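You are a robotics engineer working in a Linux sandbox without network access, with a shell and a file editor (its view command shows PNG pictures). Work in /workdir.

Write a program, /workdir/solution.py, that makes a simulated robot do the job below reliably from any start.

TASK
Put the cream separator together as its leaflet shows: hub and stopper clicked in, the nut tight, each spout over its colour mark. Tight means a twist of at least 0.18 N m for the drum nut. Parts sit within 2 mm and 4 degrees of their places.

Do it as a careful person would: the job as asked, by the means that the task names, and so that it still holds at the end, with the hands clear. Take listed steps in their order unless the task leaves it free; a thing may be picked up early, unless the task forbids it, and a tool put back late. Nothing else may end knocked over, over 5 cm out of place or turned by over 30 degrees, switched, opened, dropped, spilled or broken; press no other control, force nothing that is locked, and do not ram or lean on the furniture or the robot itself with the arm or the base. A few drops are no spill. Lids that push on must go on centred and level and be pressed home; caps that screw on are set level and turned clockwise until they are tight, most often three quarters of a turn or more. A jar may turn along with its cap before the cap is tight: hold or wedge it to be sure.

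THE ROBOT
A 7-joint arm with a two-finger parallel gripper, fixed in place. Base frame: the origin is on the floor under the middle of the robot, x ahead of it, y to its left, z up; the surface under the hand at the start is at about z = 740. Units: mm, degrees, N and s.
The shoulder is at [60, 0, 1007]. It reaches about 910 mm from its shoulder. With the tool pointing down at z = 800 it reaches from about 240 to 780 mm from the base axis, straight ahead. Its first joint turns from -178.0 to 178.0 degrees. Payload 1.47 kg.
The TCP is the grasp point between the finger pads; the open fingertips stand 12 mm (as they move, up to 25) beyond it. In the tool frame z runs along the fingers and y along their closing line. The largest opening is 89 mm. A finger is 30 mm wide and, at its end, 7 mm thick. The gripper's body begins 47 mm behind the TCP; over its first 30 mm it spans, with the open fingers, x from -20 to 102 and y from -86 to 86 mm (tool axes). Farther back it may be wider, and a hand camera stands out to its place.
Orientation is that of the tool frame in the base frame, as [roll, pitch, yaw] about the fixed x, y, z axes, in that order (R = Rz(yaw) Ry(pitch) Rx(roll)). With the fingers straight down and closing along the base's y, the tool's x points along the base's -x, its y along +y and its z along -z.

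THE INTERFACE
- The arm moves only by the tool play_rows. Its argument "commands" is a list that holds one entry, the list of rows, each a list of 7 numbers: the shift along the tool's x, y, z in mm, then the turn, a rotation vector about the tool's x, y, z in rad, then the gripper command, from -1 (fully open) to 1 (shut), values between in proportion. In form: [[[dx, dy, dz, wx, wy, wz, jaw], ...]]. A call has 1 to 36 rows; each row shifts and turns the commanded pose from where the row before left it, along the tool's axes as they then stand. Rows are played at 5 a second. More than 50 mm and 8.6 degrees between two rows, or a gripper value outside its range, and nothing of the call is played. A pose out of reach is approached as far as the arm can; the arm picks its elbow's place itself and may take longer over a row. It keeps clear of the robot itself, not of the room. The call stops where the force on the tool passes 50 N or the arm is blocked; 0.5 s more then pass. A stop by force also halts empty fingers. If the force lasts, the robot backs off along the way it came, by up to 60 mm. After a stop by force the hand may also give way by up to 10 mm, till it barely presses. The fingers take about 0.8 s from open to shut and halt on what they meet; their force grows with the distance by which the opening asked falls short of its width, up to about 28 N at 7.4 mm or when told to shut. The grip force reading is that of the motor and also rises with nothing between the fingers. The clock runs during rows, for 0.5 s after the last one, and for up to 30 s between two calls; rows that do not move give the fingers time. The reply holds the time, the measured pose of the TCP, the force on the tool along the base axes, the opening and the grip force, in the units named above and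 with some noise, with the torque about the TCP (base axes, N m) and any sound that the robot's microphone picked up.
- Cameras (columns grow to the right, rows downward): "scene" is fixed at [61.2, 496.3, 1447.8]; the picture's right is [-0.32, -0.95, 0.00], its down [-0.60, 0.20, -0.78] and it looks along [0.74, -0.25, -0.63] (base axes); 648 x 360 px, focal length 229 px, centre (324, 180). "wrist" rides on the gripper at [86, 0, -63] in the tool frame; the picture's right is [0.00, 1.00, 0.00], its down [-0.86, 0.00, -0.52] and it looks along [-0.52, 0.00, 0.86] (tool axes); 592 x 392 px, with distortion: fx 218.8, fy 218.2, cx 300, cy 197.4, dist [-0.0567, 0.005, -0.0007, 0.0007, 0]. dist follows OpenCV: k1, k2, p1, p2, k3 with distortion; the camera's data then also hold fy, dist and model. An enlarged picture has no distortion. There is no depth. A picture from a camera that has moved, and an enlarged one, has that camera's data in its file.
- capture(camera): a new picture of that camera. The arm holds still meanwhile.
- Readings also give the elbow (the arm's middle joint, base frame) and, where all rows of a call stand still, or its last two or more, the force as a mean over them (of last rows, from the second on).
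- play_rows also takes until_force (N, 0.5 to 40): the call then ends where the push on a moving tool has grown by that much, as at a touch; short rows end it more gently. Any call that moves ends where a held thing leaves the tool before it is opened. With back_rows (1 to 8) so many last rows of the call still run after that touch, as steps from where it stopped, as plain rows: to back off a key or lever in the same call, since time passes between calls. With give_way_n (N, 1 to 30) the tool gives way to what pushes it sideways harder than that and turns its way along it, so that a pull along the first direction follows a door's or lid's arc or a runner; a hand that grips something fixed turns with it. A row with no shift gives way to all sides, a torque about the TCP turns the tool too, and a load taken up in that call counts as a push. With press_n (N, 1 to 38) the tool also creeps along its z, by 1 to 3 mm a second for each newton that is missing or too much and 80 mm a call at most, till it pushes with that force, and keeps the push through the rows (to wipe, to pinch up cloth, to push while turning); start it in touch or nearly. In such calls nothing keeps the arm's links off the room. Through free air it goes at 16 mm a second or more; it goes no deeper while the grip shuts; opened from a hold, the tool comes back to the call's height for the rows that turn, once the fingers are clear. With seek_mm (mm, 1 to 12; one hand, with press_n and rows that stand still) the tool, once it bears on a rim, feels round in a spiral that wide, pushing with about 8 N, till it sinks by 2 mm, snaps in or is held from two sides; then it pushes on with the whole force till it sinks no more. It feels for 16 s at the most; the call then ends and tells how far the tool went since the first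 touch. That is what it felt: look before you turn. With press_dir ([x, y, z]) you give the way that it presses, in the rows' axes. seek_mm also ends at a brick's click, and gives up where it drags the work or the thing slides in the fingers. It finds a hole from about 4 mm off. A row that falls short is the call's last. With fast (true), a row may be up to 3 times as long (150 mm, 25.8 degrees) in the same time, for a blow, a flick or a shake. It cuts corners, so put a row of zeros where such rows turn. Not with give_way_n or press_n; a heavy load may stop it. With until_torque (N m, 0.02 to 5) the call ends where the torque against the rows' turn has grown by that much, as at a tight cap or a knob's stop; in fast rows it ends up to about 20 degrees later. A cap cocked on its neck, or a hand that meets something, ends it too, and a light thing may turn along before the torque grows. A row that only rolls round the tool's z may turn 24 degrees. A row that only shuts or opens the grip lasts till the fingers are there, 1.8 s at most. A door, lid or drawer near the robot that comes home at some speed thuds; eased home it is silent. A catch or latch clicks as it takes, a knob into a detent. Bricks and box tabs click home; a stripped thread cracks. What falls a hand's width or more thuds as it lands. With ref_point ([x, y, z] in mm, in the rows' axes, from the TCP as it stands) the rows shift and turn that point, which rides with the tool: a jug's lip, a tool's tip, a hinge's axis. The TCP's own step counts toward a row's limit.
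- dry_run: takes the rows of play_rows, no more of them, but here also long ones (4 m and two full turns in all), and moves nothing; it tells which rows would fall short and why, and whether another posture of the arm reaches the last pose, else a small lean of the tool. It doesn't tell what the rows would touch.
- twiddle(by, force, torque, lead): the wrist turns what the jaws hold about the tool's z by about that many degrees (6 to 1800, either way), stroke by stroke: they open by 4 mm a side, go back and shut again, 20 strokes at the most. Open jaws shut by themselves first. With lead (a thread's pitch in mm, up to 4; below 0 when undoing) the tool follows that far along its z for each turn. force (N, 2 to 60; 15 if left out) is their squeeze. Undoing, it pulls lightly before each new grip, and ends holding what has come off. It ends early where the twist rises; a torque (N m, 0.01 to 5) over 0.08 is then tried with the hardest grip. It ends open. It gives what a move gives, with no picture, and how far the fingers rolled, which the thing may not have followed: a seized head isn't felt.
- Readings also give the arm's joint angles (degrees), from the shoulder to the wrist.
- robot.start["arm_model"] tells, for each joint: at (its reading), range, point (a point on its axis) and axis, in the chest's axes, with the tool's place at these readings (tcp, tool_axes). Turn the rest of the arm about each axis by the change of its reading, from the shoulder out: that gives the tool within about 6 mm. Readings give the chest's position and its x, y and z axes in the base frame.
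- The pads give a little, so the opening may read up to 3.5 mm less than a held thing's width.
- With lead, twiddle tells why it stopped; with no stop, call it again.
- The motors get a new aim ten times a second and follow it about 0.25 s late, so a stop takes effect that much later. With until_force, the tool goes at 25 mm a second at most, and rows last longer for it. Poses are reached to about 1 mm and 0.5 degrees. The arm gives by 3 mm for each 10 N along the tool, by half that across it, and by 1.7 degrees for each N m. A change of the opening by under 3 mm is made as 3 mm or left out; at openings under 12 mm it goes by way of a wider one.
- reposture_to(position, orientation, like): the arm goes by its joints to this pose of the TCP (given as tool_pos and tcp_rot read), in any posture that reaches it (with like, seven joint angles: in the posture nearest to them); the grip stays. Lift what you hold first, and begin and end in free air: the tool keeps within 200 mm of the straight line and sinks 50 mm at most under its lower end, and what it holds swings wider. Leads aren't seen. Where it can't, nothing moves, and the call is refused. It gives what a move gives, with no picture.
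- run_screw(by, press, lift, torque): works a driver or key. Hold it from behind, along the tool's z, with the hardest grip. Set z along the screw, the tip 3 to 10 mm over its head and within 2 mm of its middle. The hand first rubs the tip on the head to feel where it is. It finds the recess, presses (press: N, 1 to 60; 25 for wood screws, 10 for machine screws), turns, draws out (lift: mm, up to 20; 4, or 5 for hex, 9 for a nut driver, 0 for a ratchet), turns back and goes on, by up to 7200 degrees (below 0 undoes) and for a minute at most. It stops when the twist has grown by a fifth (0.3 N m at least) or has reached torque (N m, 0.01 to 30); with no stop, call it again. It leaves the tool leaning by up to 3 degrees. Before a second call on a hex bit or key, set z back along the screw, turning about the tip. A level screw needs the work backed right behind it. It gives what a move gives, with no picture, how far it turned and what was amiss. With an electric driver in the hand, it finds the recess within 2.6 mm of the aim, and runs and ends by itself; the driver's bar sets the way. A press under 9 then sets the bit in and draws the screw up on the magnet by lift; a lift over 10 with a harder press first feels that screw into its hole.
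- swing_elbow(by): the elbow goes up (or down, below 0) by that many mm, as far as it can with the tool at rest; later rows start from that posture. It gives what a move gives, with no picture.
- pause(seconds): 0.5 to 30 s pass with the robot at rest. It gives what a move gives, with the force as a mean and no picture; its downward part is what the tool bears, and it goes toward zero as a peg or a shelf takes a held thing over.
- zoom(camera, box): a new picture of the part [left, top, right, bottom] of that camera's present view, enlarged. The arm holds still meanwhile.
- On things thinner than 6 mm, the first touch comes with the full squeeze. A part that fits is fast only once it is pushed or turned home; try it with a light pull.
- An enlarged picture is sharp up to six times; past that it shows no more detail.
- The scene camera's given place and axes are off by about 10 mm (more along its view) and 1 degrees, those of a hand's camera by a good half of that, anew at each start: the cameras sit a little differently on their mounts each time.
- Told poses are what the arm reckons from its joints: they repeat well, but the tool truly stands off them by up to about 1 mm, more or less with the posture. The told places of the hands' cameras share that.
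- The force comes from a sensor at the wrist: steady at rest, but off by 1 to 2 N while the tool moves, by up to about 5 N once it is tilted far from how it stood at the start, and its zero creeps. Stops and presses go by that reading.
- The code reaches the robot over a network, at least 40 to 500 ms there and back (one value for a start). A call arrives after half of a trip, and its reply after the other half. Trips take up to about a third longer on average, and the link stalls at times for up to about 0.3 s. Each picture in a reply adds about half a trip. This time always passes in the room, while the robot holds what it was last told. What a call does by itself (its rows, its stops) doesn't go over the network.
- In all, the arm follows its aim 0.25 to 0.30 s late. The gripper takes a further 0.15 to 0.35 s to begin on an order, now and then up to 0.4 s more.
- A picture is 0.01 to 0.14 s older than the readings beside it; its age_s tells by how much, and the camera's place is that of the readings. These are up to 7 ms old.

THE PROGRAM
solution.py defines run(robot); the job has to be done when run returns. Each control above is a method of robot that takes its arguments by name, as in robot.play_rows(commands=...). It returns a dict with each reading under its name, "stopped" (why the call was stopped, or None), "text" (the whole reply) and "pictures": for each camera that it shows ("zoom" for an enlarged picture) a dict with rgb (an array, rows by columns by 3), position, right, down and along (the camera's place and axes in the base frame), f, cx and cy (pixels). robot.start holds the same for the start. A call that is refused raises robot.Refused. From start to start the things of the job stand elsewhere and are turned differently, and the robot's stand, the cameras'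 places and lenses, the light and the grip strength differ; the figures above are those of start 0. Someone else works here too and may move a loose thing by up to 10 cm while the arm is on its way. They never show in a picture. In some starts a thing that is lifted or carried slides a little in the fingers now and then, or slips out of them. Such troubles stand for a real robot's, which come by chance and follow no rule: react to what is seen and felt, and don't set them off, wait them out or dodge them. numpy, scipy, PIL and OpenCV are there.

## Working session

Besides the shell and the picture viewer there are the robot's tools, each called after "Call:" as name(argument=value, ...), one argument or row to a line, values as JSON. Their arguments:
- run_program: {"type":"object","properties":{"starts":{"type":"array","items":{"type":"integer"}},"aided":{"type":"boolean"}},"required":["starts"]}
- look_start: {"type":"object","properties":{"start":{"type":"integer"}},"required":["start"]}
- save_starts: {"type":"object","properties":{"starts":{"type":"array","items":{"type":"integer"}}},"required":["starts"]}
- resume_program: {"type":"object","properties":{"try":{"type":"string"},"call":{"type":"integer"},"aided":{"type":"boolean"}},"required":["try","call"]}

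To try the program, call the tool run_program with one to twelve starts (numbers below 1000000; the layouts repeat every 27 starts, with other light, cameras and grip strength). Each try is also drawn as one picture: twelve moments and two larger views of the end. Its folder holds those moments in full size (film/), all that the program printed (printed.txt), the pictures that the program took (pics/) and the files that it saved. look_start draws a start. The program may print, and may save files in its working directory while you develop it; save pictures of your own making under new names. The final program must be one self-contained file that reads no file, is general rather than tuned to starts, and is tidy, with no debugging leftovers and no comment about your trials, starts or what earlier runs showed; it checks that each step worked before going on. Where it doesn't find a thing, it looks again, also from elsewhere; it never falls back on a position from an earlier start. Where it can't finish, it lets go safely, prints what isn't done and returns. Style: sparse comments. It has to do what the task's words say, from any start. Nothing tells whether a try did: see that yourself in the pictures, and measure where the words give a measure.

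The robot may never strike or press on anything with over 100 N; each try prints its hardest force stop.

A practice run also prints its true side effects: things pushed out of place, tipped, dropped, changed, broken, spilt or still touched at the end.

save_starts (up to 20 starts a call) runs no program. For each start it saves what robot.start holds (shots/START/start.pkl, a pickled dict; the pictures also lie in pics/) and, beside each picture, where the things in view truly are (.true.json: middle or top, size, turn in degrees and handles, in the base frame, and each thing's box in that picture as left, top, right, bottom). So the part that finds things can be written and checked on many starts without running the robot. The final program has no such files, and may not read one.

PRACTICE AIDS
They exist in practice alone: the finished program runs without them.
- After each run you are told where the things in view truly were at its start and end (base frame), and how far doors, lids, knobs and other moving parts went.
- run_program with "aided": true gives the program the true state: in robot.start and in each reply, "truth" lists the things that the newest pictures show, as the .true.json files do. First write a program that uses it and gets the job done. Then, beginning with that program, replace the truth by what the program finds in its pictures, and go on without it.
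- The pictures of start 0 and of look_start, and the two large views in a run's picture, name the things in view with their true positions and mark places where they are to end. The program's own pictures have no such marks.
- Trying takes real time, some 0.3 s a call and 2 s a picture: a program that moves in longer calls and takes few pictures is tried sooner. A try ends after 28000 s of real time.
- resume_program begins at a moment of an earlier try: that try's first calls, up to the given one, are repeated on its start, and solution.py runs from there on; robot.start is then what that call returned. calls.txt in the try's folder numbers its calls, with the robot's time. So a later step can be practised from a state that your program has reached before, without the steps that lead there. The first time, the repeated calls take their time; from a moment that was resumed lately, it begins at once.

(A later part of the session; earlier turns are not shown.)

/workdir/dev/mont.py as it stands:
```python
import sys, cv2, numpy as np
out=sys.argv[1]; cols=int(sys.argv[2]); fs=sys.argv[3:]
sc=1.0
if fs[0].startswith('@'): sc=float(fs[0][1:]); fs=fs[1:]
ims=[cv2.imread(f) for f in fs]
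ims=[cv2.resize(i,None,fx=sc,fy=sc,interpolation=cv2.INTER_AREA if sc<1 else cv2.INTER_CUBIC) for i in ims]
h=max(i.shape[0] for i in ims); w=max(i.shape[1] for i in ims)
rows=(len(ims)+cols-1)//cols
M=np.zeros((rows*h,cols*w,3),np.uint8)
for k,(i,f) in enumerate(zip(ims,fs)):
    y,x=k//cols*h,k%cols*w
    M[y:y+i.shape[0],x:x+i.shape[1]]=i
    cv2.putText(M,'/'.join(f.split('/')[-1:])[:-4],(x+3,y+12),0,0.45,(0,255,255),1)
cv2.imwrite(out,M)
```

Call:
run_program(
  starts=[28,29,30,31,36,39,41,42],
  aided=true,
)

```text
start 28: the program ran to its end; ended at 1686 s after 679 calls; force stops 1, the hardest at 50 N; side effects: none; picture: runs/068_start28/film.png
truly, at the start (base frame, mm): separator housing middle [516.0, -34.0, 790.0], turned -91.0 degrees; rubber gasket middle [390.0, 211.0, 760.0], turned -92.0 degrees; cone disc middle [488.0, 429.0, 756.0], turned 9.0 degrees; cone disc middle [432.0, 287.0, 759.0], turned 18.0 degrees; cone disc middle [490.0, 208.0, 767.0], turned -92.0 degrees; cone disc middle [487.0, 122.0, 767.0], turned -92.0 degrees; cone disc middle [333.0, 400.0, 755.0], turned -23.0 degrees; long necked disc middle [333.0, 246.0, 760.0], turned 51.0 degrees; drum hood middle [630.0, 218.0, 777.0], turned 22.0 degrees; skim milk spout middle [397.0, -234.0, 771.0], turned 48.0 degrees; cream spout middle [367.0, -394.0, 771.0], turned -10.0 degrees; float chamber middle [638.0, 397.0, 764.0], turned 108.0 degrees; hollow float middle [482.0, -490.0, 755.0], turned -85.0 degrees; milk bowl middle [602.0, -220.0, 783.0], turned -89.0 degrees; drum hub middle [649.0, 108.0, 765.0], turned 117.0 degrees; drum nut middle [327.0, 134.0, 752.0], turned 107.0 degrees
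truly, at the end (base frame, mm): separator housing middle [516.0, -34.0, 790.0], turned -91.0 degrees; skim milk spout middle [497.0, -14.0, 851.0], turned -138.0 degrees; cream spout middle [496.0, -52.0, 887.0], turned -46.0 degrees; float chamber middle [516.0, -32.0, 918.0], turned 66.0 degrees; milk bowl middle [516.0, -33.0, 961.0], turned -71.0 degrees; milk stopper middle [516.0, -33.0, 973.0], turned -92.0 degrees
Done: the nut bears 0.35 N m; farthest off the axis is the float chamber, by 2.0 mm.

start 29: the program ran to its end; ended at 1721 s after 706 calls; force stops 0; side effects: none; picture: runs/068_start29/film.png
truly, at the start (base frame, mm): separator housing middle [490.0, -35.0, 790.0], turned -90.0 degrees; rubber gasket middle [398.0, 212.0, 760.0], turned -94.0 degrees; cone disc middle [612.0, 189.0, 759.0], turned 62.0 degrees; cone disc middle [504.0, 291.0, 767.0], turned -94.0 degrees; cone disc middle [341.0, 296.0, 756.0], turned 105.0 degrees; cone disc middle [523.0, 94.0, 759.0], turned -94.0 degrees; cone disc middle [375.0, 429.0, 755.0], turned 66.0 degrees; long necked disc middle [583.0, 290.0, 762.0], turned -19.0 degrees; drum hood middle [500.0, 214.0, 777.0], turned -15.0 degrees; skim milk spout middle [396.0, -234.0, 771.0], turned 47.0 degrees; cream spout middle [366.0, -394.0, 771.0], turned -11.0 degrees; float chamber middle [645.0, 399.0, 764.0], turned -89.0 degrees; hollow float middle [506.0, -428.0, 758.0], turned -96.0 degrees; milk bowl middle [542.0, -278.0, 783.0], turned -91.0 degrees; drum hub middle [631.0, 115.0, 764.0], turned 120.0 degrees; drum nut middle [380.0, 88.0, 755.0], turned -38.0 degrees
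truly, at the end (base frame, mm): separator housing middle [490.0, -35.0, 790.0], turned -90.0 degrees; skim milk spout middle [471.0, -15.0, 851.0], turned -135.0 degrees; cream spout middle [472.0, -54.0, 887.0], turned -45.0 degrees; float chamber middle [492.0, -34.0, 918.0], turned -170.0 degrees; milk bowl middle [491.0, -34.0, 961.0], turned -52.0 degrees; milk stopper middle [491.0, -34.0, 973.0], turned 32.0 degrees
Done: the nut bears 0.35 N m; farthest off the axis is the float chamber, by 1.3 mm.

start 30: the program ran to its end; ended at 2530 s after 855 calls; force stops 0; side effects: none; picture: runs/068_start30/film.png
truly, at the start (base frame, mm): separator housing middle [421.0, 381.0, 790.0], turned 50.0 degrees; rubber gasket middle [153.0, 451.0, 760.0], turned -46.0 degrees; cone disc middle [143.0, 652.0, 759.0], turned -82.0 degrees; cone disc middle [2.0, 546.0, 759.0], turned -64.0 degrees; cone disc middle [194.0, 540.0, 759.0], turned 116.0 degrees; cone disc middle [285.0, 458.0, 767.0], turned -46.0 degrees; cone disc middle [26.0, 627.0, 757.0], turned 42.0 degrees; long necked disc middle [250.0, 596.0, 762.0], turned 121.0 degrees; drum hood middle [341.0, 640.0, 777.0], turned -142.0 degrees; skim milk spout middle [493.0, 155.0, 771.0], turned 94.0 degrees; cream spout middle [589.0, 23.0, 771.0], turned 36.0 degrees; float chamber middle [277.0, 727.0, 765.0], turned -137.0 degrees; hollow float middle [822.0, 174.0, 756.0], turned -10.0 degrees; milk bowl middle [665.0, 291.0, 783.0], turned 49.0 degrees; drum hub middle [396.0, 576.0, 764.0], turned 73.0 degrees; drum nut middle [235.0, 323.0, 746.0], turned -16.0 degrees
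truly, at the end (base frame, mm): separator housing middle [360.0, 339.0, 790.0], turned 52.0 degrees; rubber gasket middle [360.0, 339.0, 834.0], turned -90.0 degrees; cone disc middle [143.0, 652.0, 759.0], turned -82.0 degrees; cone disc middle [194.0, 540.0, 759.0], turned 116.0 degrees; cone disc middle [360.0, 339.0, 854.0], turned 80.0 degrees; long necked disc middle [250.0, 596.0, 762.0], turned 121.0 degrees; drum hood middle [341.0, 640.0, 777.0], turned -142.0 degrees; skim milk spout middle [493.0, 155.0, 771.0], turned 94.0 degrees; cream spout middle [589.0, 23.0, 771.0], turned 36.0 degrees; float chamber middle [277.0, 727.0, 765.0], turned -137.0 degrees; hollow float middle [822.0, 174.0, 756.0], turned -10.0 degrees; milk bowl middle [665.0, 291.0, 783.0], turned 49.0 degrees; drum hub middle [360.0, 339.0, 864.0], turned 106.0 degrees; drum nut middle [235.0, 323.0, 746.0], turned -16.0 degrees; milk stopper middle [703.0, 150.0, 760.0], turned -27.0 degrees; cheese press leaflet middle [869.0, 438.0, 873.0], turned -45.0 degrees
Stopped: the cone disc could not be put on. Not done: cone disc, cone disc, long necked disc, hood, nut, skim

start 31: the program ran to its end; ended at 624 s after 168 calls; force stops 0; side effects: none; picture: runs/068_start31/film.png
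truly, at the start (base frame, mm): separator housing middle [540.0, 23.0, 790.0], turned -87.0 degrees; rubber gasket middle [435.0, 253.0, 760.0], turned -91.0 degrees; cone disc middle [530.0, 472.0, 756.0], turned 69.0 degrees; cone disc middle [524.0, 380.0, 759.0], turned -173.0 degrees; cone disc middle [535.0, 251.0, 767.0], turned -91.0 degrees; cone disc middle [534.0, 165.0, 767.0], turned -91.0 degrees; cone disc middle [380.0, 448.0, 755.0], turned -25.0 degrees; long necked disc middle [454.0, 304.0, 762.0], turned 29.0 degrees; drum hood middle [658.0, 259.0, 777.0], turned 170.0 degrees; skim milk spout middle [527.0, -178.0, 771.0], turned 37.0 degrees; cream spout middle [467.0, -330.0, 771.0], turned -21.0 degrees; float chamber middle [683.0, 401.0, 766.0], turned 25.0 degrees; hollow float middle [715.0, -418.0, 758.0], turned -34.0 degrees; milk bowl middle [716.0, -263.0, 783.0], turned -10.0 degrees; drum hub middle [762.0, 136.0, 759.0], turned -6.0 degrees; drum nut middle [379.0, 149.0, 754.0], turned -37.0 degrees
truly, at the end (base frame, mm): separator housing middle [540.0, 23.0, 790.0], turned -87.0 degrees; rubber gasket middle [435.0, 253.0, 760.0], turned -91.0 degrees; cone disc middle [530.0, 472.0, 756.0], turned 69.0 degrees; cone disc middle [524.0, 380.0, 759.0], turned -173.0 degrees; cone disc middle [535.0, 251.0, 767.0], turned -91.0 degrees; cone disc middle [654.0, 164.0, 759.0], turned -113.0 degrees; cone disc middle [380.0, 448.0, 755.0], turned -25.0 degrees; long necked disc middle [454.0, 304.0, 762.0], turned 29.0 degrees; drum hood middle [619.0, 294.0, 777.0], turned 169.0 degrees; skim milk spout middle [527.0, -178.0, 771.0], turned 37.0 degrees; cream spout middle [467.0, -330.0, 771.0], turned -21.0 degrees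; float chamber middle [683.0, 401.0, 766.0], turned 25.0 degrees; milk bowl middle [716.0, -263.0, 783.0], turned -10.0 degrees; drum hub middle [582.0, 98.0, 764.0], turned -144.0 degrees; drum nut middle [379.0, 149.0, 754.0], turned -37.0 degrees; milk stopper middle [607.0, -419.0, 760.0], turned 157.0 degrees
Stopped: the hub could not be put on. Not done: hub, gasket, cone disc, cone disc, cone disc, cone disc, cone

start 36: the program ran to its end; ended at 2153 s after 817 calls; force stops 0; side effects: none; picture: runs/068_start36/film.png
truly, at the start (base frame, mm): separator housing middle [371.0, 393.0, 790.0], turned -45.0 degrees; rubber gasket middle [134.0, 483.0, 760.0], turned -45.0 degrees; cone disc middle [189.0, 691.0, 759.0], turned 47.0 degrees; cone disc middle [143.0, 614.0, 767.0], turned -45.0 degrees; cone disc middle [203.0, 553.0, 767.0], turned -45.0 degrees; cone disc middle [265.0, 455.0, 759.0], turned -125.0 degrees; cone disc middle [20.0, 646.0, 759.0], turned -132.0 degrees; long necked disc middle [86.0, 449.0, 760.0], turned -149.0 degrees; drum hood middle [302.0, 693.0, 777.0], turned 118.0 degrees; skim milk spout middle [464.0, 177.0, 771.0], turned 97.0 degrees; cream spout middle [568.0, 51.0, 771.0], turned 39.0 degrees; float chamber middle [163.0, 825.0, 762.0], turned 36.0 degrees; hollow float middle [792.0, 169.0, 756.0], turned 24.0 degrees; milk bowl middle [591.0, 261.0, 783.0], turned -41.0 degrees; drum hub middle [384.0, 641.0, 764.0], turned 64.0 degrees; drum nut middle [181.0, 397.0, 756.0], turned 75.0 degrees
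truly, at the end (base frame, mm): separator housing middle [371.0, 393.0, 790.0], turned -45.0 degrees; skim milk spout middle [345.0, 393.0, 851.0], turned -90.0 degrees; cream spout middle [373.0, 365.0, 887.0], turned 1.0 degrees; float chamber middle [372.0, 392.0, 918.0], turned -63.0 degrees; milk bowl middle [372.0, 393.0, 961.0], turned -27.0 degrees; milk stopper middle [372.0, 393.0, 973.0], turned -38.0 degrees
Done: the nut bears 0.34 N m; farthest off the axis is the skim milk spout, by 1.3 mm.

start 39: the program ran to its end; ended at 1781 s after 667 calls; force stops 0; side effects: none; picture: runs/068_start39/film.png
truly, at the start (base frame, mm): separator housing middle [548.0, 118.0, 790.0], turned -91.0 degrees; rubber gasket middle [435.0, 347.0, 760.0], turned -90.0 degrees; cone disc middle [535.0, 519.0, 767.0], turned -90.0 degrees; cone disc middle [497.0, 449.0, 759.0], turned -15.0 degrees; cone disc middle [497.0, 353.0, 759.0], turned 128.0 degrees; cone disc middle [598.0, 274.0, 759.0], turned 149.0 degrees; cone disc middle [418.0, 574.0, 755.0], turned -6.0 degrees; long necked disc middle [396.0, 441.0, 762.0], turned 148.0 degrees; drum hood middle [592.0, 394.0, 777.0], turned 52.0 degrees; skim milk spout middle [481.0, -97.0, 771.0], turned 44.0 degrees; cream spout middle [442.0, -256.0, 771.0], turned -14.0 degrees; float chamber middle [679.0, 526.0, 765.0], turned 22.0 degrees; hollow float middle [584.0, -338.0, 758.0], turned 161.0 degrees; milk bowl middle [711.0, -134.0, 783.0], turned -78.0 degrees; drum hub middle [681.0, 242.0, 765.0], turned -160.0 degrees; drum nut middle [418.0, 216.0, 752.0], turned -8.0 degrees
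truly, at the end (base frame, mm): separator housing middle [548.0, 118.0, 790.0], turned -91.0 degrees; skim milk spout middle [528.0, 137.0, 851.0], turned -136.0 degrees; cream spout middle [528.0, 99.0, 887.0], turned -46.0 degrees; float chamber middle [549.0, 118.0, 918.0], turned -57.0 degrees; milk bowl middle [548.0, 118.0, 961.0], turned -38.0 degrees; milk stopper middle [548.0, 118.0, 973.0], turned 100.0 degrees
Done: the nut bears 0.35 N m; farthest off the axis is the float chamber, by 1.3 mm.

start 41: the program ran to its end; ended at 1806 s after 675 calls; force stops 0; side effects: none; picture: runs/068_start41/film.png
truly, at the start (base frame, mm): separator housing middle [321.0, 353.0, 790.0], turned -38.0 degrees; rubber gasket middle [98.0, 447.0, 760.0], turned -45.0 degrees; cone disc middle [5.0, 643.0, 759.0], turned 85.0 degrees; cone disc middle [201.0, 705.0, 759.0], turned 123.0 degrees; cone disc middle [168.0, 518.0, 767.0], turned -45.0 degrees; cone disc middle [229.0, 457.0, 767.0], turned -45.0 degrees; cone disc middle [45.0, 423.0, 758.0], turned 134.0 degrees; long necked disc middle [142.0, 592.0, 762.0], turned 59.0 degrees; drum hood middle [237.0, 624.0, 777.0], turned 121.0 degrees; skim milk spout middle [427.0, 170.0, 771.0], turned 94.0 degrees; cream spout middle [522.0, 38.0, 771.0], turned 36.0 degrees; float chamber middle [85.0, 754.0, 764.0], turned 120.0 degrees; hollow float middle [730.0, 215.0, 755.0], turned 32.0 degrees; milk bowl middle [559.0, 246.0, 783.0], turned -44.0 degrees; drum hub middle [387.0, 585.0, 760.0], turned 10.0 degrees; drum nut middle [134.0, 343.0, 756.0], turned 144.0 degrees
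truly, at the end (base frame, mm): separator housing middle [321.0, 353.0, 790.0], turned -38.0 degrees; skim milk spout middle [293.0, 351.0, 851.0], turned -84.0 degrees; cream spout middle [324.0, 326.0, 887.0], turned 7.0 degrees; float chamber middle [321.0, 354.0, 918.0], turned 41.0 degrees; milk bowl middle [321.0, 354.0, 961.0], turned -25.0 degrees; milk stopper middle [321.0, 354.0, 973.0], turned 151.0 degrees; spout board middle [538.0, 166.0, 752.0], turned -44.0 degrees
Done: the nut bears 0.34 N m; farthest off the axis is the float chamber, by 0.8 mm.

start 42: the program ran to its end; ended at 1135 s after 440 calls; force stops 1, the hardest at 50 N; side effects: sep disc on the floor; picture: runs/068_start42/film.png
truly, at the start (base frame, mm): separator housing middle [407.0, 357.0, 790.0], turned -45.0 degrees; rubber gasket middle [168.0, 449.0, 760.0], turned -41.0 degrees; cone disc middle [106.0, 637.0, 767.0], turned -41.0 degrees; cone disc middle [139.0, 556.0, 759.0], turned 15.0 degrees; cone disc middle [374.0, 646.0, 755.0], turned 141.0 degrees; cone disc middle [278.0, 420.0, 759.0], turned 158.0 degrees; cone disc middle [34.0, 608.0, 759.0], turned -142.0 degrees; long necked disc middle [101.0, 469.0, 762.0], turned 100.0 degrees; drum hood middle [233.0, 511.0, 777.0], turned 112.0 degrees; skim milk spout middle [520.0, 171.0, 771.0], turned 88.0 degrees; cream spout middle [601.0, 30.0, 771.0], turned 30.0 degrees; float chamber middle [220.0, 690.0, 766.0], turned 120.0 degrees; hollow float middle [763.0, 132.0, 758.0], turned 152.0 degrees; milk bowl middle [707.0, 274.0, 783.0], turned -57.0 degrees; drum hub middle [433.0, 547.0, 759.0], turned -85.0 degrees; drum nut middle [202.0, 378.0, 756.0], turned 33.0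 degrees
truly, at the end (base frame, mm): separator housing middle [407.0, 357.0, 790.0], turned -45.0 degrees; rubber gasket middle [407.0, 358.0, 834.0], turned -41.0 degrees; cone disc middle [407.0, 357.0, 844.0], turned -98.0 degrees; cone disc middle [406.0, 357.0, 854.0], turned -26.0 degrees; cone disc middle [406.0, 357.0, 859.0], turned 45.0 degrees; cone disc middle [406.0, 358.0, 849.0], turned 140.0 degrees; drum hood middle [233.0, 511.0, 777.0], turned 112.0 degrees; skim milk spout middle [520.0, 171.0, 771.0], turned 88.0 degrees; cream spout middle [601.0, 30.0, 771.0], turned 30.0 degrees; float chamber middle [220.0, 690.0, 766.0], turned 120.0 degrees; hollow float middle [763.0, 132.0, 758.0], turned 152.0 degrees; milk bowl middle [707.0, 274.0, 783.0], turned -57.0 degrees; drum hub middle [406.0, 357.0, 864.0], turned -37.0 degrees; drum nut middle [202.0, 378.0, 756.0], turned 33.0 degrees; milk stopper middle [832.0, 107.0, 755.0], turned -1.0 degrees; separator leaflet middle [501.0, 750.0, 873.0], turned -48.0 degrees
Stopped: the cone disc could not be put on. Not done: cone disc, long necked disc, hood, nut, skim milk spout,
```

```bash
cd /workdir; N=60 W=190 dev/sm 068_start31 068_start42 068_start30 | grep -v "tower False"
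```

```text
## 068_start31 mounted 0
[88] . play_rows 88 stopped in row 8: the held thing left the tool; the commanded pose is [] [653.6,111.5,896.4] F [0.0,0.2,-0.3] w 0.0 
[90] !! Trying again: the hub slipped out of the fingers.
[97] search ['hub'] [('hub',[582.0,97.4,763.5],'0.64','err [-0.0,-0.6,-0.5] tilt 115.4/115')]
[97] plan hub None
[97] plan hub None
[111] laid [653.9,162.5,829.3] tool tilt 0
[111] plan hub None
[111] plan hub None
[111] !! Trying again: there is no way to take the hub.
[118] search ['hub'] [('hub',[582.2,97.2,763.8],'0.58','err [0.2,-0.8,-0.2] tilt 115.1/115')]
[118] plan hub None
[118] plan hub None
[118] !! Trying again: there is no way to take the hub.
[124] search ['hub'] [('hub',[582.2,97.1,764.3],'0.58','err [0.2,-0.9,0.3] tilt 115.0/115')]
[124] plan hub None
[124] plan hub None
[124] !! Trying again: there is no way to take the hub.
[130] search ['hub'] [('hub',[582.0,97.2,763.9],'0.60','err [0.0,-0.8,-0.1] tilt 115.1/115')]
[130] plan hub None
[130] plan hub None
[130] !! Trying again: there is no way to take the hub.
[136] search ['hub'] [('hub',[582.2,97.0,764.2],'0.62','err [0.2,-1.0,0.2] tilt 115.0/115')]
[136] plan hub None
[136] plan hub None
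[136] !! Trying again: there is no way to take the hub.
[142] search ['hub'] [('hub',[582.3,97.2,763.7],'0.61','err [0.3,-0.8,-0.3] tilt 115.0/115')]
[142] plan hub None
[142] plan hub None
[142] !! Trying again: there is no way to take the hub.
[148] search ['hub'] [('hub',[582.2,96.9,764.0],'0.58','err [0.2,-1.1,0.0] tilt 115.0/115')]
[148] plan hub None
[148] plan hub None
[148] !! Trying again: there is no way to take the hub.
[154] search ['hub'] [('hub',[582.3,97.3,763.6],'0.59','err [0.3,-0.7,-0.4] tilt 115.1/115')]
[154] plan hub None
[154] plan hub None
[154] !! Trying again: there is no way to take the hub.
[160] search ['hub'] [('hub',[582.2,97.1,763.9],'0.59','err [0.2,-0.9,-0.1] tilt 115.1/115')]
[160] plan hub None
[160] plan hub None
[160] !! Trying again: there is no way to take the hub.
[166] search ['hub'] [('hub',[582.0,97.0,763.8],'0.60','err [0.0,-1.0,-0.2] tilt 115.1/115')]
[166] plan hub None
[166] plan hub None
[166] !! Trying again: there is no way to take the hub.
[166] !! Stopped: the hub could not be put on. Not done: hub,gasket,cone disc,cone disc,cone disc,cone disc,cone disc,long necked disc,hood,nut,skim milk spout,cream spout,float chamber,floa
[168] end,real 1135 s
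## 068_start42 mounted 6
[91] laid [399.7,489.6,830.6] tool tilt 6
[143] . play_rows 143 stopped in row 2: the force on the tool passed its limit at 50 N (the ['heard: snap'] [407.3,359.5,928.6] F [0.3,0.1,-0.2] w 0.0 
[245] !! Trying again: the fingers did not get round the cone disc.
[252] search ['cone disc'] [('cone disc',[375.3,645.3,755.4],'0.50','err [0.3,-0.7,0.4] tilt 15.6/16'),('cone disc',[33.0,616.7,757.1],'0.64','err [1.0,-0.3,-0.9] tilt 22.2/22')]
[285] . play_rows 285 stopped in row 19: the held thing left the tool; the commanded pose is ['heard: thud'] [364.7,417.6,952.1] F [-0.2,0.1,-0.2] w 32.0 
[286] . play_rows 286 ['heard: thud'] [364.4,417.7,952.0] F [-0.1,-0.1,-0.2] w 0.0 
[287] !! Trying again: the cone disc slipped out of the fingers.
[294] again False cone disc [501.3,620.8,748.6] 0.53 ->0.15 err [94.3,263.8,-95.4] tilt 138.1/0
[296] again False cone disc [468.2,663.9,753.3] 0.38 ->0.22 err [61.2,306.9,-90.7] tilt 138.9/0
[298] again False cone disc [468.6,663.4,745.2] 0.38 ->0.21 err [61.6,306.4,-98.8] tilt 138.0/0
[298] search ['cone disc'] []
[304] again False cone disc [484.4,631.2,758.9] 0.59 ->0.28 err [77.4,274.2,-85.1] tilt 112.8/0
[306] again False cone disc [509.8,616.8,752.2] 0.34 ->0.16 err [102.8,259.8,-91.8] tilt 133.5/0
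[306] search ['cone disc'] []
[310] search_tower cone disc []
[348] plan cone disc None
[348] plan cone disc None
[348] !! Trying again: there is no way to take the cone disc.
[354] again False cone disc [334.6,815.4,743.0] 0.37 ->0.30 err [-71.4,457.4,-106.0] tilt 106.9/0
[356] again False cone disc [455.0,675.5,753.2] 0.37 ->0.23 err [48.0,318.5,-90.8] tilt 116.3/0
[358] search ['cone disc'] [('cone disc',[319.3,834.5,746.5],'0.30','err [-86.7,476.5,-102.5] tilt 117.3/0')]
[358] plan cone disc None
[358] plan cone disc None
[358] !! Trying again: there is no way to take the cone disc.
[364] search ['cone disc'] [('cone disc',[320.7,817.0,761.9],'0.33','err [-85.3,459.0,-87.1] tilt 99.2/0')]
[364] plan cone disc None
[364] plan cone disc None
[364] !! Trying again: there is no way to take the cone disc.
[370] again False cone disc [164.3,672.1,764.9] 0.46 ->0.12 err [-241.7,314.1,-84.1] tilt 107.8/0
[372] search ['cone disc'] [('cone disc',[339.6,801.5,771.5],'0.35','err [-66.4,443.5,-77.5] tilt 105.3/0')]
[372] plan cone disc None
[372] plan cone disc None
[372] !! Trying again: there is no way to take the cone disc.
[378] again False cone disc [335.9,806.6,763.6] 0.35 ->0.27 err [-70.1,448.6,-85.4] tilt 125.2/0
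[380] search ['cone disc'] [('cone disc',[320.9,823.0,752.6],'0.37','err [-85.1,465.0,-96.4] tilt 109.0/0')]
[380] plan cone disc None
[380] plan cone disc None
[380] !! Trying again: there is no way to take the cone disc.
[386] search ['cone disc'] [('cone disc',[334.7,817.7,743.3],'0.35','err [-71.3,459.7,-105.7] tilt 125.7/0')]
[386] plan cone disc None
[386] plan cone disc None
[386] !! Trying again: there is no way to take the cone disc.
[392] again False cone disc [454.4,675.2,753.8] 0.36 ->0.21 err [47.4,318.2,-90.2] tilt 112.9/0
[394] search ['cone disc'] [('cone disc',[331.2,809.2,741.9],'0.32','err [-74.8,451.2,-107.1] tilt 106.0/0')]
[394] plan cone disc None
[394] plan cone disc None
[394] !! Trying again: there is no way to take the cone disc.
[400] search ['cone disc'] [('cone disc',[334.5,817.7,744.9],'0.34','err [-71.5,459.7,-104.1] tilt 126.0/0')]
[400] plan cone disc None
[400] plan cone disc None
[400] !! Trying again: there is no way to take the cone disc.
[406] again False cone disc [454.8,674.6,755.7] 0.34 ->0.22 err [47.8,317.6,-88.3] tilt 116.2/0
[408] search ['cone disc'] [('cone disc',[334.3,818.6,742.6],'0.34','err [-71.7,460.6,-106.4] tilt 125.1/0')]
[408] plan cone disc None
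[408] plan cone disc None
[408] !! Trying again: there is no way to take the cone disc.
[414] search ['cone disc'] [('cone disc',[328.9,806.8,782.8],'0.33','err [-77.1,448.8,-66.2] tilt 109.5/0')]
[414] plan cone disc None
## 068_start30 mounted 5
[105] again False cone disc [943.1,250.4,761.6] 0.29 ->0.14 err [658.1,-207.6,-5.4] tilt 23.4/0
[144] again False cone disc [893.4,279.6,759.6] 0.66 ->0.27 err [608.4,-178.4,-7.4] tilt 123.9/0
[153] again False cone disc [803.1,361.1,762.9] 0.50 ->0.08 err [518.1,-96.9,-4.1] tilt 132.0/0
[157] again False cone disc [728.4,448.8,753.5] 0.38 ->0.16 err [443.4,-9.2,-13.5] tilt 124.4/0
[159] again False cone disc [59.6,830.3,754.6] 0.36 ->0.12 err [-83.4,178.3,-4.4] tilt 121.2/0
[199] again False cone disc [749.8,391.5,752.5] 0.59 ->0.05 err [464.8,-66.5,-14.5] tilt 134.8/0
[203] again False cone disc [700.3,464.6,761.9] 0.54 ->0.10 err [415.3,6.6,-5.1] tilt 133.3/0
[205] again False cone disc [731.3,412.2,751.2] 0.53 ->0.04 err [446.3,-45.8,-15.8] tilt 128.0/0
[209] again False cone disc [955.4,71.9,763.4] 0.51 ->0.25 err [670.4,-386.1,-3.6] tilt 129.2/0
[214] again False cone disc [-59.5,711.6,746.7] 0.47 ->0.11 err [-85.5,84.6,-10.3] tilt 129.0/20
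[217] again False cone disc [839.4,332.0,744.2] 0.45 ->0.14 err [554.4,-126.0,-22.8] tilt 116.0/0
[219] again False cone disc [796.4,391.8,744.7] 0.42 ->0.23 err [511.4,-66.2,-22.3] tilt 134.8/0
[219] plan hub None
[234] laid [434.9,461.1,829.5] tool tilt 4
[270] lowered False [[-0.4,0.0,16.3],[1.0,-1.9,13.5],[-0.8,2.0,16.4],[-1.8,-0.5,16.4],[1.8,1.4,16.2]] F [0.3,0.3,-1.5] w 17.5
[328] pinched [1.3,-3.5,0.0]
[374] again False cone disc [816.3,365.1,748.2] 0.55 ->0.16 err [531.3,-92.9,-18.8] tilt 131.9/0
[376] again False cone disc [704.6,478.0,748.8] 0.47 ->0.29 err [419.6,20.0,-18.2] tilt 125.6/0
[384] again False cone disc [887.1,280.3,759.9] 0.36 ->0.27 err [602.1,-177.7,-7.1] tilt 116.3/0
[386] again False cone disc [323.7,809.3,768.0] 0.36 ->0.19 err [180.7,157.3,9.0] tilt 129.0/0
[418] again False cone disc [301.4,134.3,763.0] 0.38 ->0.07 err [-58.6,-204.7,-81.0] tilt 125.4/0
[418] search ['cone disc'] [('cone disc',[1.6,545.3,759.0],'0.61','err [-0.4,-0.7,0.0] tilt 0.0/0'),('cone disc',[907.8,274.5,759.7],'0.47','err [547.8,-64.5,-84.3] tilt 117.3/0'),('cone dis
[424] again False cone disc [354.2,157.3,751.0] 0.56 ->0.07 err [-5.8,-181.7,-93.0] tilt 132.0/0
[426] again False cone disc [386.6,122.4,748.3] 0.45 ->0.11 err [26.6,-216.6,-95.7] tilt 131.9/0
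[428] again False cone disc [167.4,456.9,760.2] 0.36 ->0.10 err [-26.6,-83.1,1.2] tilt 137.5/0
[428] search ['cone disc'] [('cone disc',[1.6,545.3,759.0],'0.61','err [-0.4,-0.7,0.0] tilt 0.0/0'),('cone disc',[907.8,274.5,759.7],'0.47','err [547.8,-64.5,-84.3] tilt 117.3/0'),('cone dis
[432] search_tower cone disc []
[470] again False cone disc [915.4,272.7,740.5] 0.62 ->0.28 err [555.4,-66.3,-103.5] tilt 119.2/0
[474] again False cone disc [796.5,363.2,767.6] 0.61 ->0.08 err [436.5,24.2,-76.4] tilt 131.8/0
[476] again False cone disc [704.8,478.4,749.4] 0.45 ->0.28 err [344.8,139.4,-94.6] tilt 125.9/0
[478] again False cone disc [893.3,279.4,760.1] 0.65 ->0.28 err [533.3,-59.6,-83.9] tilt 123.8/0
[483] again False cone disc [61.9,830.1,766.3] 0.39 ->0.12 err [-81.1,178.1,7.3] tilt 122.2/0
[487] again False cone disc [735.9,439.4,755.9] 0.41 ->0.24 err [375.9,100.4,-88.1] tilt 122.7/0
[523] again False cone disc [314.8,153.8,771.1] 0.34 ->0.21 err [-45.2,-185.2,-72.9] tilt 146.2/0
[526] again False cone disc [389.8,155.0,742.2] 0.30 ->0.04 err [29.8,-184.0,-101.8] tilt 129.4/0
[528] again False cone disc [389.6,154.7,742.0] 0.30 ->0.04 err [29.6,-184.3,-102.0] tilt 129.4/0
[528] search ['cone disc'] [('cone disc',[25.1,626.3,756.9],'0.43','err [0.1,-1.7,-0.1] tilt 19.7/20'),('cone disc',[342.8,798.4,756.0],'0.42','err [199.8,146.4,-3.0] tilt 112.0/0')]
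[534] again False cone disc [357.8,154.4,751.4] 0.58 ->0.07 err [-2.2,-184.6,-92.6] tilt 131.8/0
[536] again False cone disc [341.3,170.8,751.5] 0.56 ->0.08 err [-18.7,-168.2,-92.5] tilt 131.7/0
[538] again False cone disc [387.0,120.8,747.8] 0.55 ->0.10 err [27.0,-218.2,-96.2] tilt 131.6/0
[538] search ['cone disc'] [('cone disc',[25.1,626.3,756.9],'0.43','err [0.1,-1.7,-0.1] tilt 19.7/20'),('cone disc',[342.8,798.4,756.0],'0.42','err [199.8,146.4,-3.0] tilt 112.0/0')]
[542] search_tower cone disc []
[580] again False cone disc [817.2,364.7,747.4] 0.53 ->0.18 err [457.2,25.7,-96.6] tilt 131.9/0
[584] again False cone disc [704.7,478.3,748.1] 0.47 ->0.29 err [344.7,139.3,-95.9] tilt 125.5/0
[586] again False cone disc [713.8,457.1,762.3] 0.41 ->0.21 err [353.8,118.1,-81.7] tilt 113.6/0
[590] again False cone disc [742.8,444.9,744.3] 0.42 ->0.23 err [382.8,105.9,-99.7] tilt 131.0/0
[590] plan cone disc None
[590] plan cone disc None
[590] !! Trying again: there is no way to take the cone disc.
[596] again False cone disc [884.1,277.1,780.7] 0.43 ->0.30 err [524.1,-61.9,-63.3] tilt 110.4/0
[598] again False cone disc [753.5,425.3,755.9] 0.42 ->0.11 err [393.5,86.3,-88.1] tilt 110.1/0
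[600] again False cone disc [814.6,351.7,760.4] 0.30 ->0.21 err [454.6,12.7,-83.6] tilt 106.3/0
[602] search ['cone disc','cone disc'] [('cone disc',[25.1,626.6,757.1],'0.41','err [0.1,-1.4,0.1] tilt 19.6/20'),('cone disc',[799.3,380.2,745.2],'0.27','err [439.3,41.2,-98.8] tilt 94.7/0'
[608] search ['cone disc'] [('cone disc',[25.1,626.6,757.1],'0.41','err [0.1,-1.4,0.1] tilt 19.6/20'),('cone disc',[799.3,380.2,745.2],'0.27','err [439.3,41.2,-98.8] tilt 94.7/0'),('cone dis
[632] plan cone disc None
```

```bash
cd /workdir && dev/lg 068_start30 0 235 | cut -c1-170 | grep -v "tower True" | head -90; dev/lg 068_start42 236 290 | cut -c1-190; dev/lg 068_start31 70 112 | cut -c1-170 | tail -25
```

```text
[63] camera [0.9,-2.9,0.4] [-0.2,-0.7,0.2] base [359.6,338.2,740.0] err [-0.4,-0.8,0.1] tilt 0.0/0
[64] register [86.2,0.1,-63.0] [-0.4,-0.8,-0.0] [-0.04 0.04 0.04]
[102] again True cone disc [25.2,626.6,757.4] 0.47 ->0.68 err [-0.8,-0.4,0.4] tilt 19.7/20
[105] again False cone disc [943.1,250.4,761.6] 0.29 ->0.14 err [658.1,-207.6,-5.4] tilt 23.4/0
[105] survey; boards [([203.3,557.9],-46.5),([602.3,151.1],-43.6)] screens [[1.5,253.3],[-0.2,292.0],[314.8,-8.3]]
[105] cream spout [572.6,44.6,771.0] 0.84 err [-0.2,-0.7,0.0] tilt 0.0/0 yaw -0.5
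[105] milk bowl [664.6,290.1,783.0] 0.75 err [-0.4,-0.9,0.0] tilt 0.0/0
[105] skim milk spout [464.9,151.7,771.0] 0.81 err [-0.7,-1.4,0.0] tilt 0.0/0 yaw 0.0
[105] float chamber [276.5,725.7,764.3] 0.59 err [-0.5,-1.3,-0.7] tilt 9.2/10
[105] float [821.9,173.2,755.0] 0.71 err [-0.1,-0.8,-1.0] tilt 20.4/22
[105] stopper [702.4,149.8,760.1] 0.63 no truth
[105] long necked disc [249.7,595.1,762.0] 0.61 err [-0.3,-0.9,-0.0] tilt 0.0/0
[105] hood [340.4,639.2,777.0] 0.52 err [-0.6,-0.8,0.0] tilt 0.0/0
[105] cone disc [1.9,545.4,759.0] 0.58 err [-0.1,-0.6,0.0] tilt 0.0/0
[105] gasket [152.5,450.7,761.6] 0.55 err [-0.5,-0.3,1.6] tilt 1.9/0
[105] cone disc [284.6,457.3,767.0] 0.54 err [-0.4,-0.7,-0.0] tilt 0.0/0
[105] nut [234.3,321.6,746.0] 0.57 err [-0.7,-1.4,-0.0] tilt 0.0/0
[105] cone disc [25.2,626.6,757.4] 0.47 err [-0.8,-0.4,0.4] tilt 19.7/20
[144] again False cone disc [893.4,279.6,759.6] 0.66 ->0.27 err [608.4,-178.4,-7.4] tilt 123.9/0
[146] again True cone disc [707.7,478.2,743.1] 0.56 ->0.35 err [422.7,20.2,-23.9] tilt 121.1/0
[148] again True cone disc [1.7,545.4,759.0] 0.55 ->0.79 err [-0.3,-0.6,0.0] tilt 0.0/0
[150] again True cone disc [284.6,457.2,767.0] 0.54 ->0.61 err [-0.4,-0.8,-0.0] tilt 0.0/0
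[153] again False cone disc [803.1,361.1,762.9] 0.50 ->0.08 err [518.1,-96.9,-4.1] tilt 132.0/0
[155] again True cone disc [25.3,626.3,757.5] 0.40 ->0.65 err [-0.7,-0.7,0.5] tilt 19.9/20
[157] again False cone disc [728.4,448.8,753.5] 0.38 ->0.16 err [443.4,-9.2,-13.5] tilt 124.4/0
[159] again False cone disc [59.6,830.3,754.6] 0.36 ->0.12 err [-83.4,178.3,-4.4] tilt 121.2/0
[159] survey; boards [([203.2,557.7],-46.4),([602.3,151.3],-43.7)] screens [[1.6,253.5],[-0.2,291.9],[314.9,-8.3]]
[159] skim milk spout [464.9,151.8,771.0] 0.84 err [-0.7,-1.3,-0.0] tilt 0.0/0 yaw -0.5
[159] cream spout [572.7,44.6,771.0] 0.82 err [-0.1,-0.7,0.0] tilt 0.0/0 yaw -0.5
[159] milk bowl [664.6,289.9,783.0] 0.72 err [-0.4,-1.1,0.0] tilt 0.0/0
[159] float chamber [276.6,725.4,763.8] 0.64 err [-0.4,-1.6,-1.2] tilt 9.4/10
[159] stopper [702.4,149.7,760.1] 0.68 no truth
[159] float [821.7,173.0,755.2] 0.75 err [-0.3,-1.0,-0.8] tilt 20.7/22
[159] hood [340.5,639.2,777.0] 0.55 err [-0.5,-0.8,-0.0] tilt 0.0/0
[159] long necked disc [249.3,595.5,762.6] 0.60 err [-0.7,-0.5,0.6] tilt 0.7/0
[159] gasket [152.6,450.8,761.1] 0.56 err [-0.4,-0.2,1.1] tilt 1.7/0
[159] cone disc [707.7,478.2,743.1] 0.56 err [422.7,20.2,-23.9] tilt 121.1/0
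[159] cone disc [1.7,545.4,759.0] 0.55 err [-0.3,-0.6,0.0] tilt 0.0/0
[159] cone disc [284.6,457.2,767.0] 0.54 err [-0.4,-0.8,-0.0] tilt 0.0/0
[159] nut [234.2,321.7,746.0] 0.56 err [-0.8,-1.3,-0.0] tilt 0.0/0
[159] cone disc [25.3,626.3,757.5] 0.40 err [-0.7,-0.7,0.5] tilt 19.9/20
[197] again True hub [395.6,574.9,764.4] 0.65 ->0.44 err [-0.4,-1.1,0.4] tilt 115.3/115
[199] again False cone disc [749.8,391.5,752.5] 0.59 ->0.05 err [464.8,-66.5,-14.5] tilt 134.8/0
[201] again True cone disc [1.6,545.3,759.0] 0.55 ->0.81 err [-0.4,-0.7,0.0] tilt 0.0/0
[203] again False cone disc [700.3,464.6,761.9] 0.54 ->0.10 err [415.3,6.6,-5.1] tilt 133.3/0
[205] again False cone disc [731.3,412.2,751.2] 0.53 ->0.04 err [446.3,-45.8,-15.8] tilt 128.0/0
[207] again True cone disc [284.4,457.0,767.0] 0.52 ->0.53 err [-0.6,-1.0,0.0] tilt 0.0/0
[209] again False cone disc [955.4,71.9,763.4] 0.51 ->0.25 err [670.4,-386.1,-3.6] tilt 129.2/0
[212] again True cone disc [25.2,626.4,757.2] 0.49 ->0.76 err [-0.8,-0.6,0.2] tilt 19.9/20
[214] again False cone disc [-59.5,711.6,746.7] 0.47 ->0.11 err [-85.5,84.6,-10.3] tilt 129.0/20
[217] again False cone disc [839.4,332.0,744.2] 0.45 ->0.14 err [554.4,-126.0,-22.8] tilt 116.0/0
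[219] again False cone disc [796.4,391.8,744.7] 0.42 ->0.23 err [511.4,-66.2,-22.3] tilt 134.8/0
[219] survey; boards [([203.2,557.6],-46.4),([602.1,151.3],-43.6)] screens [[1.5,253.6],[0.3,292.0],[315.0,-8.6]]
[219] skim milk spout [464.5,151.4,771.0] 0.88 err [-1.1,-1.6,0.0] tilt 0.0/0 yaw 1.0
[219] cream spout [572.4,44.5,771.0] 0.83 err [-0.4,-0.7,0.0] tilt 0.0/0 yaw 1.0
[219] milk bowl [664.3,289.9,783.1] 0.64 err [-0.7,-1.1,0.1] tilt 0.9/0
[219] float chamber [276.2,725.3,764.3] 0.65 err [-0.8,-1.7,-0.7] tilt 9.7/10
[219] hub [395.6,574.9,764.4] 0.65 err [-0.4,-1.1,0.4] tilt 115.3/115
[219] float [821.5,173.3,754.9] 0.78 err [-0.5,-0.7,-1.1] tilt 19.5/22
[219] stopper [702.1,149.5,761.0] 0.68 no truth
[219] long necked disc [249.4,595.0,762.9] 0.62 err [-0.6,-1.0,0.9] tilt 0.4/0
[219] gasket [152.8,450.3,760.0] 0.58 err [-0.2,-0.7,0.0] tilt 0.0/0
[219] hood [340.2,638.8,777.0] 0.51 err [-0.8,-1.2,0.0] tilt 0.0/0
[219] cone disc [1.6,545.3,759.0] 0.55 err [-0.4,-0.7,0.0] tilt 0.0/0
[219] cone disc [284.4,457.0,767.0] 0.52 err [-0.6,-1.0,0.0] tilt 0.0/0
[219] nut [234.0,322.0,746.7] 0.52 err [-1.0,-1.0,0.7] tilt 5.0/0
[219] cone disc [25.2,626.4,757.2] 0.49 err [-0.8,-0.6,0.2] tilt 19.9/20
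[219] plan hub None
[219] plan hub cost 3.8 w 18 lean 114 tool tilt 1 [403.1,583.3,778.5]
[223] confirm hub moved 0.5 0.52 err [-0.4,-1.4,-0.1] tilt 115.6/115
[227] gripped w 17.5 reach 6 short -0.9
[229] held 0.68 shift [-0.8,0.1,-0.2] turn 1.5 err [-0.7,-1.7,0.3] tilt 114.1/115
[229] plan hub cost 3.6 w 18 lean 96 tool tilt 12 [439.0,455.0,769.6]
[234] laid [434.9,461.1,829.5] tool tilt 4
[234] plan hub cost 2.5 w 18 lean 96 tool tilt 12 [439.0,455.0,769.6]
[236] == MOUNTED cone disc 104 call 236
[236] plan cone disc cost 3.9 w 50 lean 8 tool tilt 8 [32.7,609.2,772.4]
[239] confirm cone disc moved 0.0 0.91 err [0.8,0.1,-0.0] tilt 0.0/0
[243] unfit 50 43.7
[245] !! Trying again: the fingers did not get round the cone disc.
[252] again True cone disc [33.0,616.7,757.1] 0.64 ->0.87 err [1.0,-0.3,-0.9] tilt 22.2/22
[252] search ['cone disc'] [('cone disc',[375.3,645.3,755.4],'0.50','err [0.3,-0.7,0.4] tilt 15.6/16'),('cone disc',[33.0,616.7,757.1],'0.64
[252] plan cone disc cost 10.5 w 50 lean 24 tool tilt 8 [378.2,648.6,770.5]
[255] confirm cone disc moved 0.8 0.76 err [0.2,-0.5,-0.4] tilt 15.7/16
[259] gripped w 49.7 reach 4 short -2.1
[262] held 0.83 shift [-0.2,-0.0,-0.3] turn 1.0 err [0.9,0.0,-0.3] tilt 0.9/1
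[262] tower True 0.66 [407.3,357.1,739.4] err [0.3,0.1,-0.5] tilt 0.0/0
[264] held 0.82 shift [-0.1,-0.0,0.1] turn 0.1 err [0.4,0.1,-1.1] tilt 0.3/0
[264] tower True 0.67 [407.5,357.0,739.4] err [0.5,-0.0,-0.5] tilt 0.0/0
[266] lowered True [[-0.2,-0.3,19.7]] F [-0.9,0.3,-0.6] w 49.7
[274] touch 127.0 +0.7
[275] == MOUNTED cone disc 109 call 275
[275] plan cone disc cost 3.6 w 50 lean 12 tool tilt 14 [30.5,616.1,769.7]
[279] confirm cone disc moved 0.2 0.80 err [1.0,-0.4,-0.7] tilt 21.9/22
[283] gripped w 48.4 reach 6 short 0.2
[285] . play_rows 285 stopped in row 19: the held thing left the tool; the commanded pose is ['heard: thud'] [364.7,417.6,952.1] F [-0.2,0.1
[286] . play_rows 286 ['heard: thud'] [364.4,417.7,952.0] F [-0.1,-0.1,-0.2] w 0.0 
[287] !! Trying again: the cone disc slipped out of the fingers.
[78] cone disc [533.9,164.4,767.0] 0.70 err [-0.1,-0.6,-0.0] tilt 0.0/0
[78] long necked disc [454.2,302.8,762.0] 0.66 err [0.2,-1.2,-0.0] tilt 0.0/0
[78] cone disc [523.7,379.9,759.0] 0.61 err [-0.3,-0.1,-0.0] tilt 0.0/0
[78] cone disc [535.0,250.4,767.0] 0.61 err [0.0,-0.6,-0.0] tilt 0.0/0
[78] gasket [435.2,251.7,760.0] 0.56 err [0.2,-1.3,-0.0] tilt 0.0/0
[78] nut [379.4,147.8,753.8] 0.64 err [0.4,-1.2,-0.2] tilt 34.9/34
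[78] cone disc [380.6,447.2,754.4] 0.47 err [0.6,-0.8,-0.6] tilt 14.4/15
[78] cone disc [530.1,471.8,755.5] 0.45 err [0.1,-0.2,-0.5] tilt 16.4/16
[78] plan hub cost 2.6 w 18 lean 96 tool tilt 11 [758.0,121.1,769.6]
[82] confirm hub moved 0.4 0.60 err [0.4,-1.4,0.4] tilt 107.3/108
[86] gripped w 17.6 reach 14 short -0.7
[88] . play_rows 88 stopped in row 8: the held thing left the tool; the commanded pose is [] [653.6,111.5,896.4] F [0.0,0.2,-0.3] w 0.0 
[90] !! Trying again: the hub slipped out of the fingers.
[97] again True hub [582.0,97.4,763.5] 0.64 ->0.65 err [-0.0,-0.6,-0.5] tilt 115.4/115
[97] search ['hub'] [('hub',[582.0,97.4,763.5],'0.64','err [-0.0,-0.6,-0.5] tilt 115.4/115')]
[97] plan hub None
[97] plan hub None
[97] plan cone disc cost 0.7 w 50 lean 0 tool tilt 0 [533.9,164.4,776.6]
[100] confirm cone disc moved 0.2 0.80 err [0.1,-0.6,-0.0] tilt 0.0/0
[104] gripped w 48.1 reach 6 short -2.9
[106] held 0.78 shift [-0.3,0.0,0.6] turn 0.1 err [-0.5,-0.4,-1.0] tilt 0.1/0
[111] laid [653.9,162.5,829.3] tool tilt 0
[111] plan hub None
[111] plan hub None
[111] !! Trying again: there is no way to take the hub.
```

```bash
cd /workdir && python3 dev/mont.py /tmp/m.png 2 @0.6 $(ls runs/068_start30/o105_again* runs/068_start30/o144_again* runs/068_start30/o153_again* runs/068_start30/o424_again*); cat dev/runlib.py | head -40
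```

```text
import sys; sys.path.insert(0,'/workdir/dev')
from tools import *
NAMES={'separator housing':HOUSING,'rubber gasket':GASKET,'cone disc':DISC,'long necked disc':NECKED,'drum hood':HOOD,'skim milk spout':SKIM,'cream spout':CREAM,'float chamber':CHAMBER,'hollow float':FLOAT,'milk bowl':BOWL,'drum nut':NUT,'drum hub':HUB,'milk stopper':STOPPER}
class Run:
    def __init__(s,name):
        s.dir=glob.glob(f'/workdir/runs/{name}*')[0]; s.d=d=pickle.load(open(s.dir+'/pics.pkl','rb'))
        s.cam=Camera(d['start']); s.cam.fix=Pose(*d['fix']); s.cam.told=Pose(*d['told']) if 'told' in d else s.cam.told; s.pics={n:(p,w,t) for n,p,w,t in d['pics']}; s.cache={}
    def __getitem__(s,n):
        if n not in s.cache: s.cache[n]=View(s.pics[n][0],s.cam,s.pics[n][1])
        return s.cache[n]
    def truth(s,n,shape,near=None):
        c=[t for t in s.pics[n][2] or [] if NAMES.get(t['name']) is shape]
        if not c: return None
        if near is not None: c.sort(key=lambda t:norm(np.array(t['centre'])-near))
        t=c[0]; m=np.array(t['centre'],float)-(27.5*heading(t['yaw']-90) if shape.has_chute else 0)
        R=turn(UP,t['yaw']-90); return Thing(shape,Pose(m-R@shape.middle,R),t['tilt'])
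def refine(build,x0,obs,slack=(5,5,5,3,3),rounds=4,prior=.05):
    """obs: list of [view,pose,others]; build(x)->Shape"""
    x=np.array(x0,float)
    for it in range(rounds):
        sh=build(x); sc=[]
        for o in obs:
            o[1],s=fit([(sh,Pose())],o[1],[o[0]],2. if it==0 else 1.,slack,o[2] if len(o)>2 else ()); sc.append(s)
        H=np.eye(len(x))*prior; g=-prior*(x-x0)
        for o in obs:
            v,po=o[:2]; sh=build(x); p,d,e,w,c=v.misfit(sh,po,1.,o[2] if len(o)>2 else ()); k=w*c*robust(e,1.2); J=[]
            if len(p)<12: continue
            for i in range(len(x)):
                y=x.copy(); y[i]+=.02; s2=build(y); q=po(s2.edges(po.local(v.pose.p))[0]); j=np.argmin(norm(p[:,None]-q[None]),1); dd=q[j]-p
                J.append(np.where(norm(dd)<.1,np.sum(dd*d,1)/.02,0))
            J=np.array(J).T; A=np.c_[d,np.cross(p-po.p,d)]; AA=A.T@(A*k[:,None])+np.diag(np.r_[1/np.square(slack[:3]),1/np.radians([slack[3],slack[3],slack[4]])**2])*.1
            B=J.T@(A*k[:,None]); H+=J.T@(J*k[:,None])-B@np.linalg.solve(AA,B.T); g+=J.T@(k*e)-B@np.linalg.solve(AA,A.T@(k*e))
        x=x+np.linalg.solve(H,g); print(x.round(2),'sd',(.3/np.sqrt(np.diag(H))).round(2),'score %.3f'%np.mean(sc))
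    return x
def refine_all(sh,obs,slack=(3,3,1.,2,1),rounds=4):
    rs=sorted(set(sh.a[:,0])-{0}); zs=sorted(set(sh.a[:,1])-{0,sh.height}); x0=np.array(rs+zs)
    def build(x):
        R=dict(zip(rs,x[:len(rs)])); Z=dict(zip(zs,x[len(rs):]))
        return Shape(sh.name,sh.colour,[(R.get(r,r),Z.get(z,z)) for r,z in sh.a],sh.bars.tolist(),sh.bar_frame)
    import io,contextlib
```

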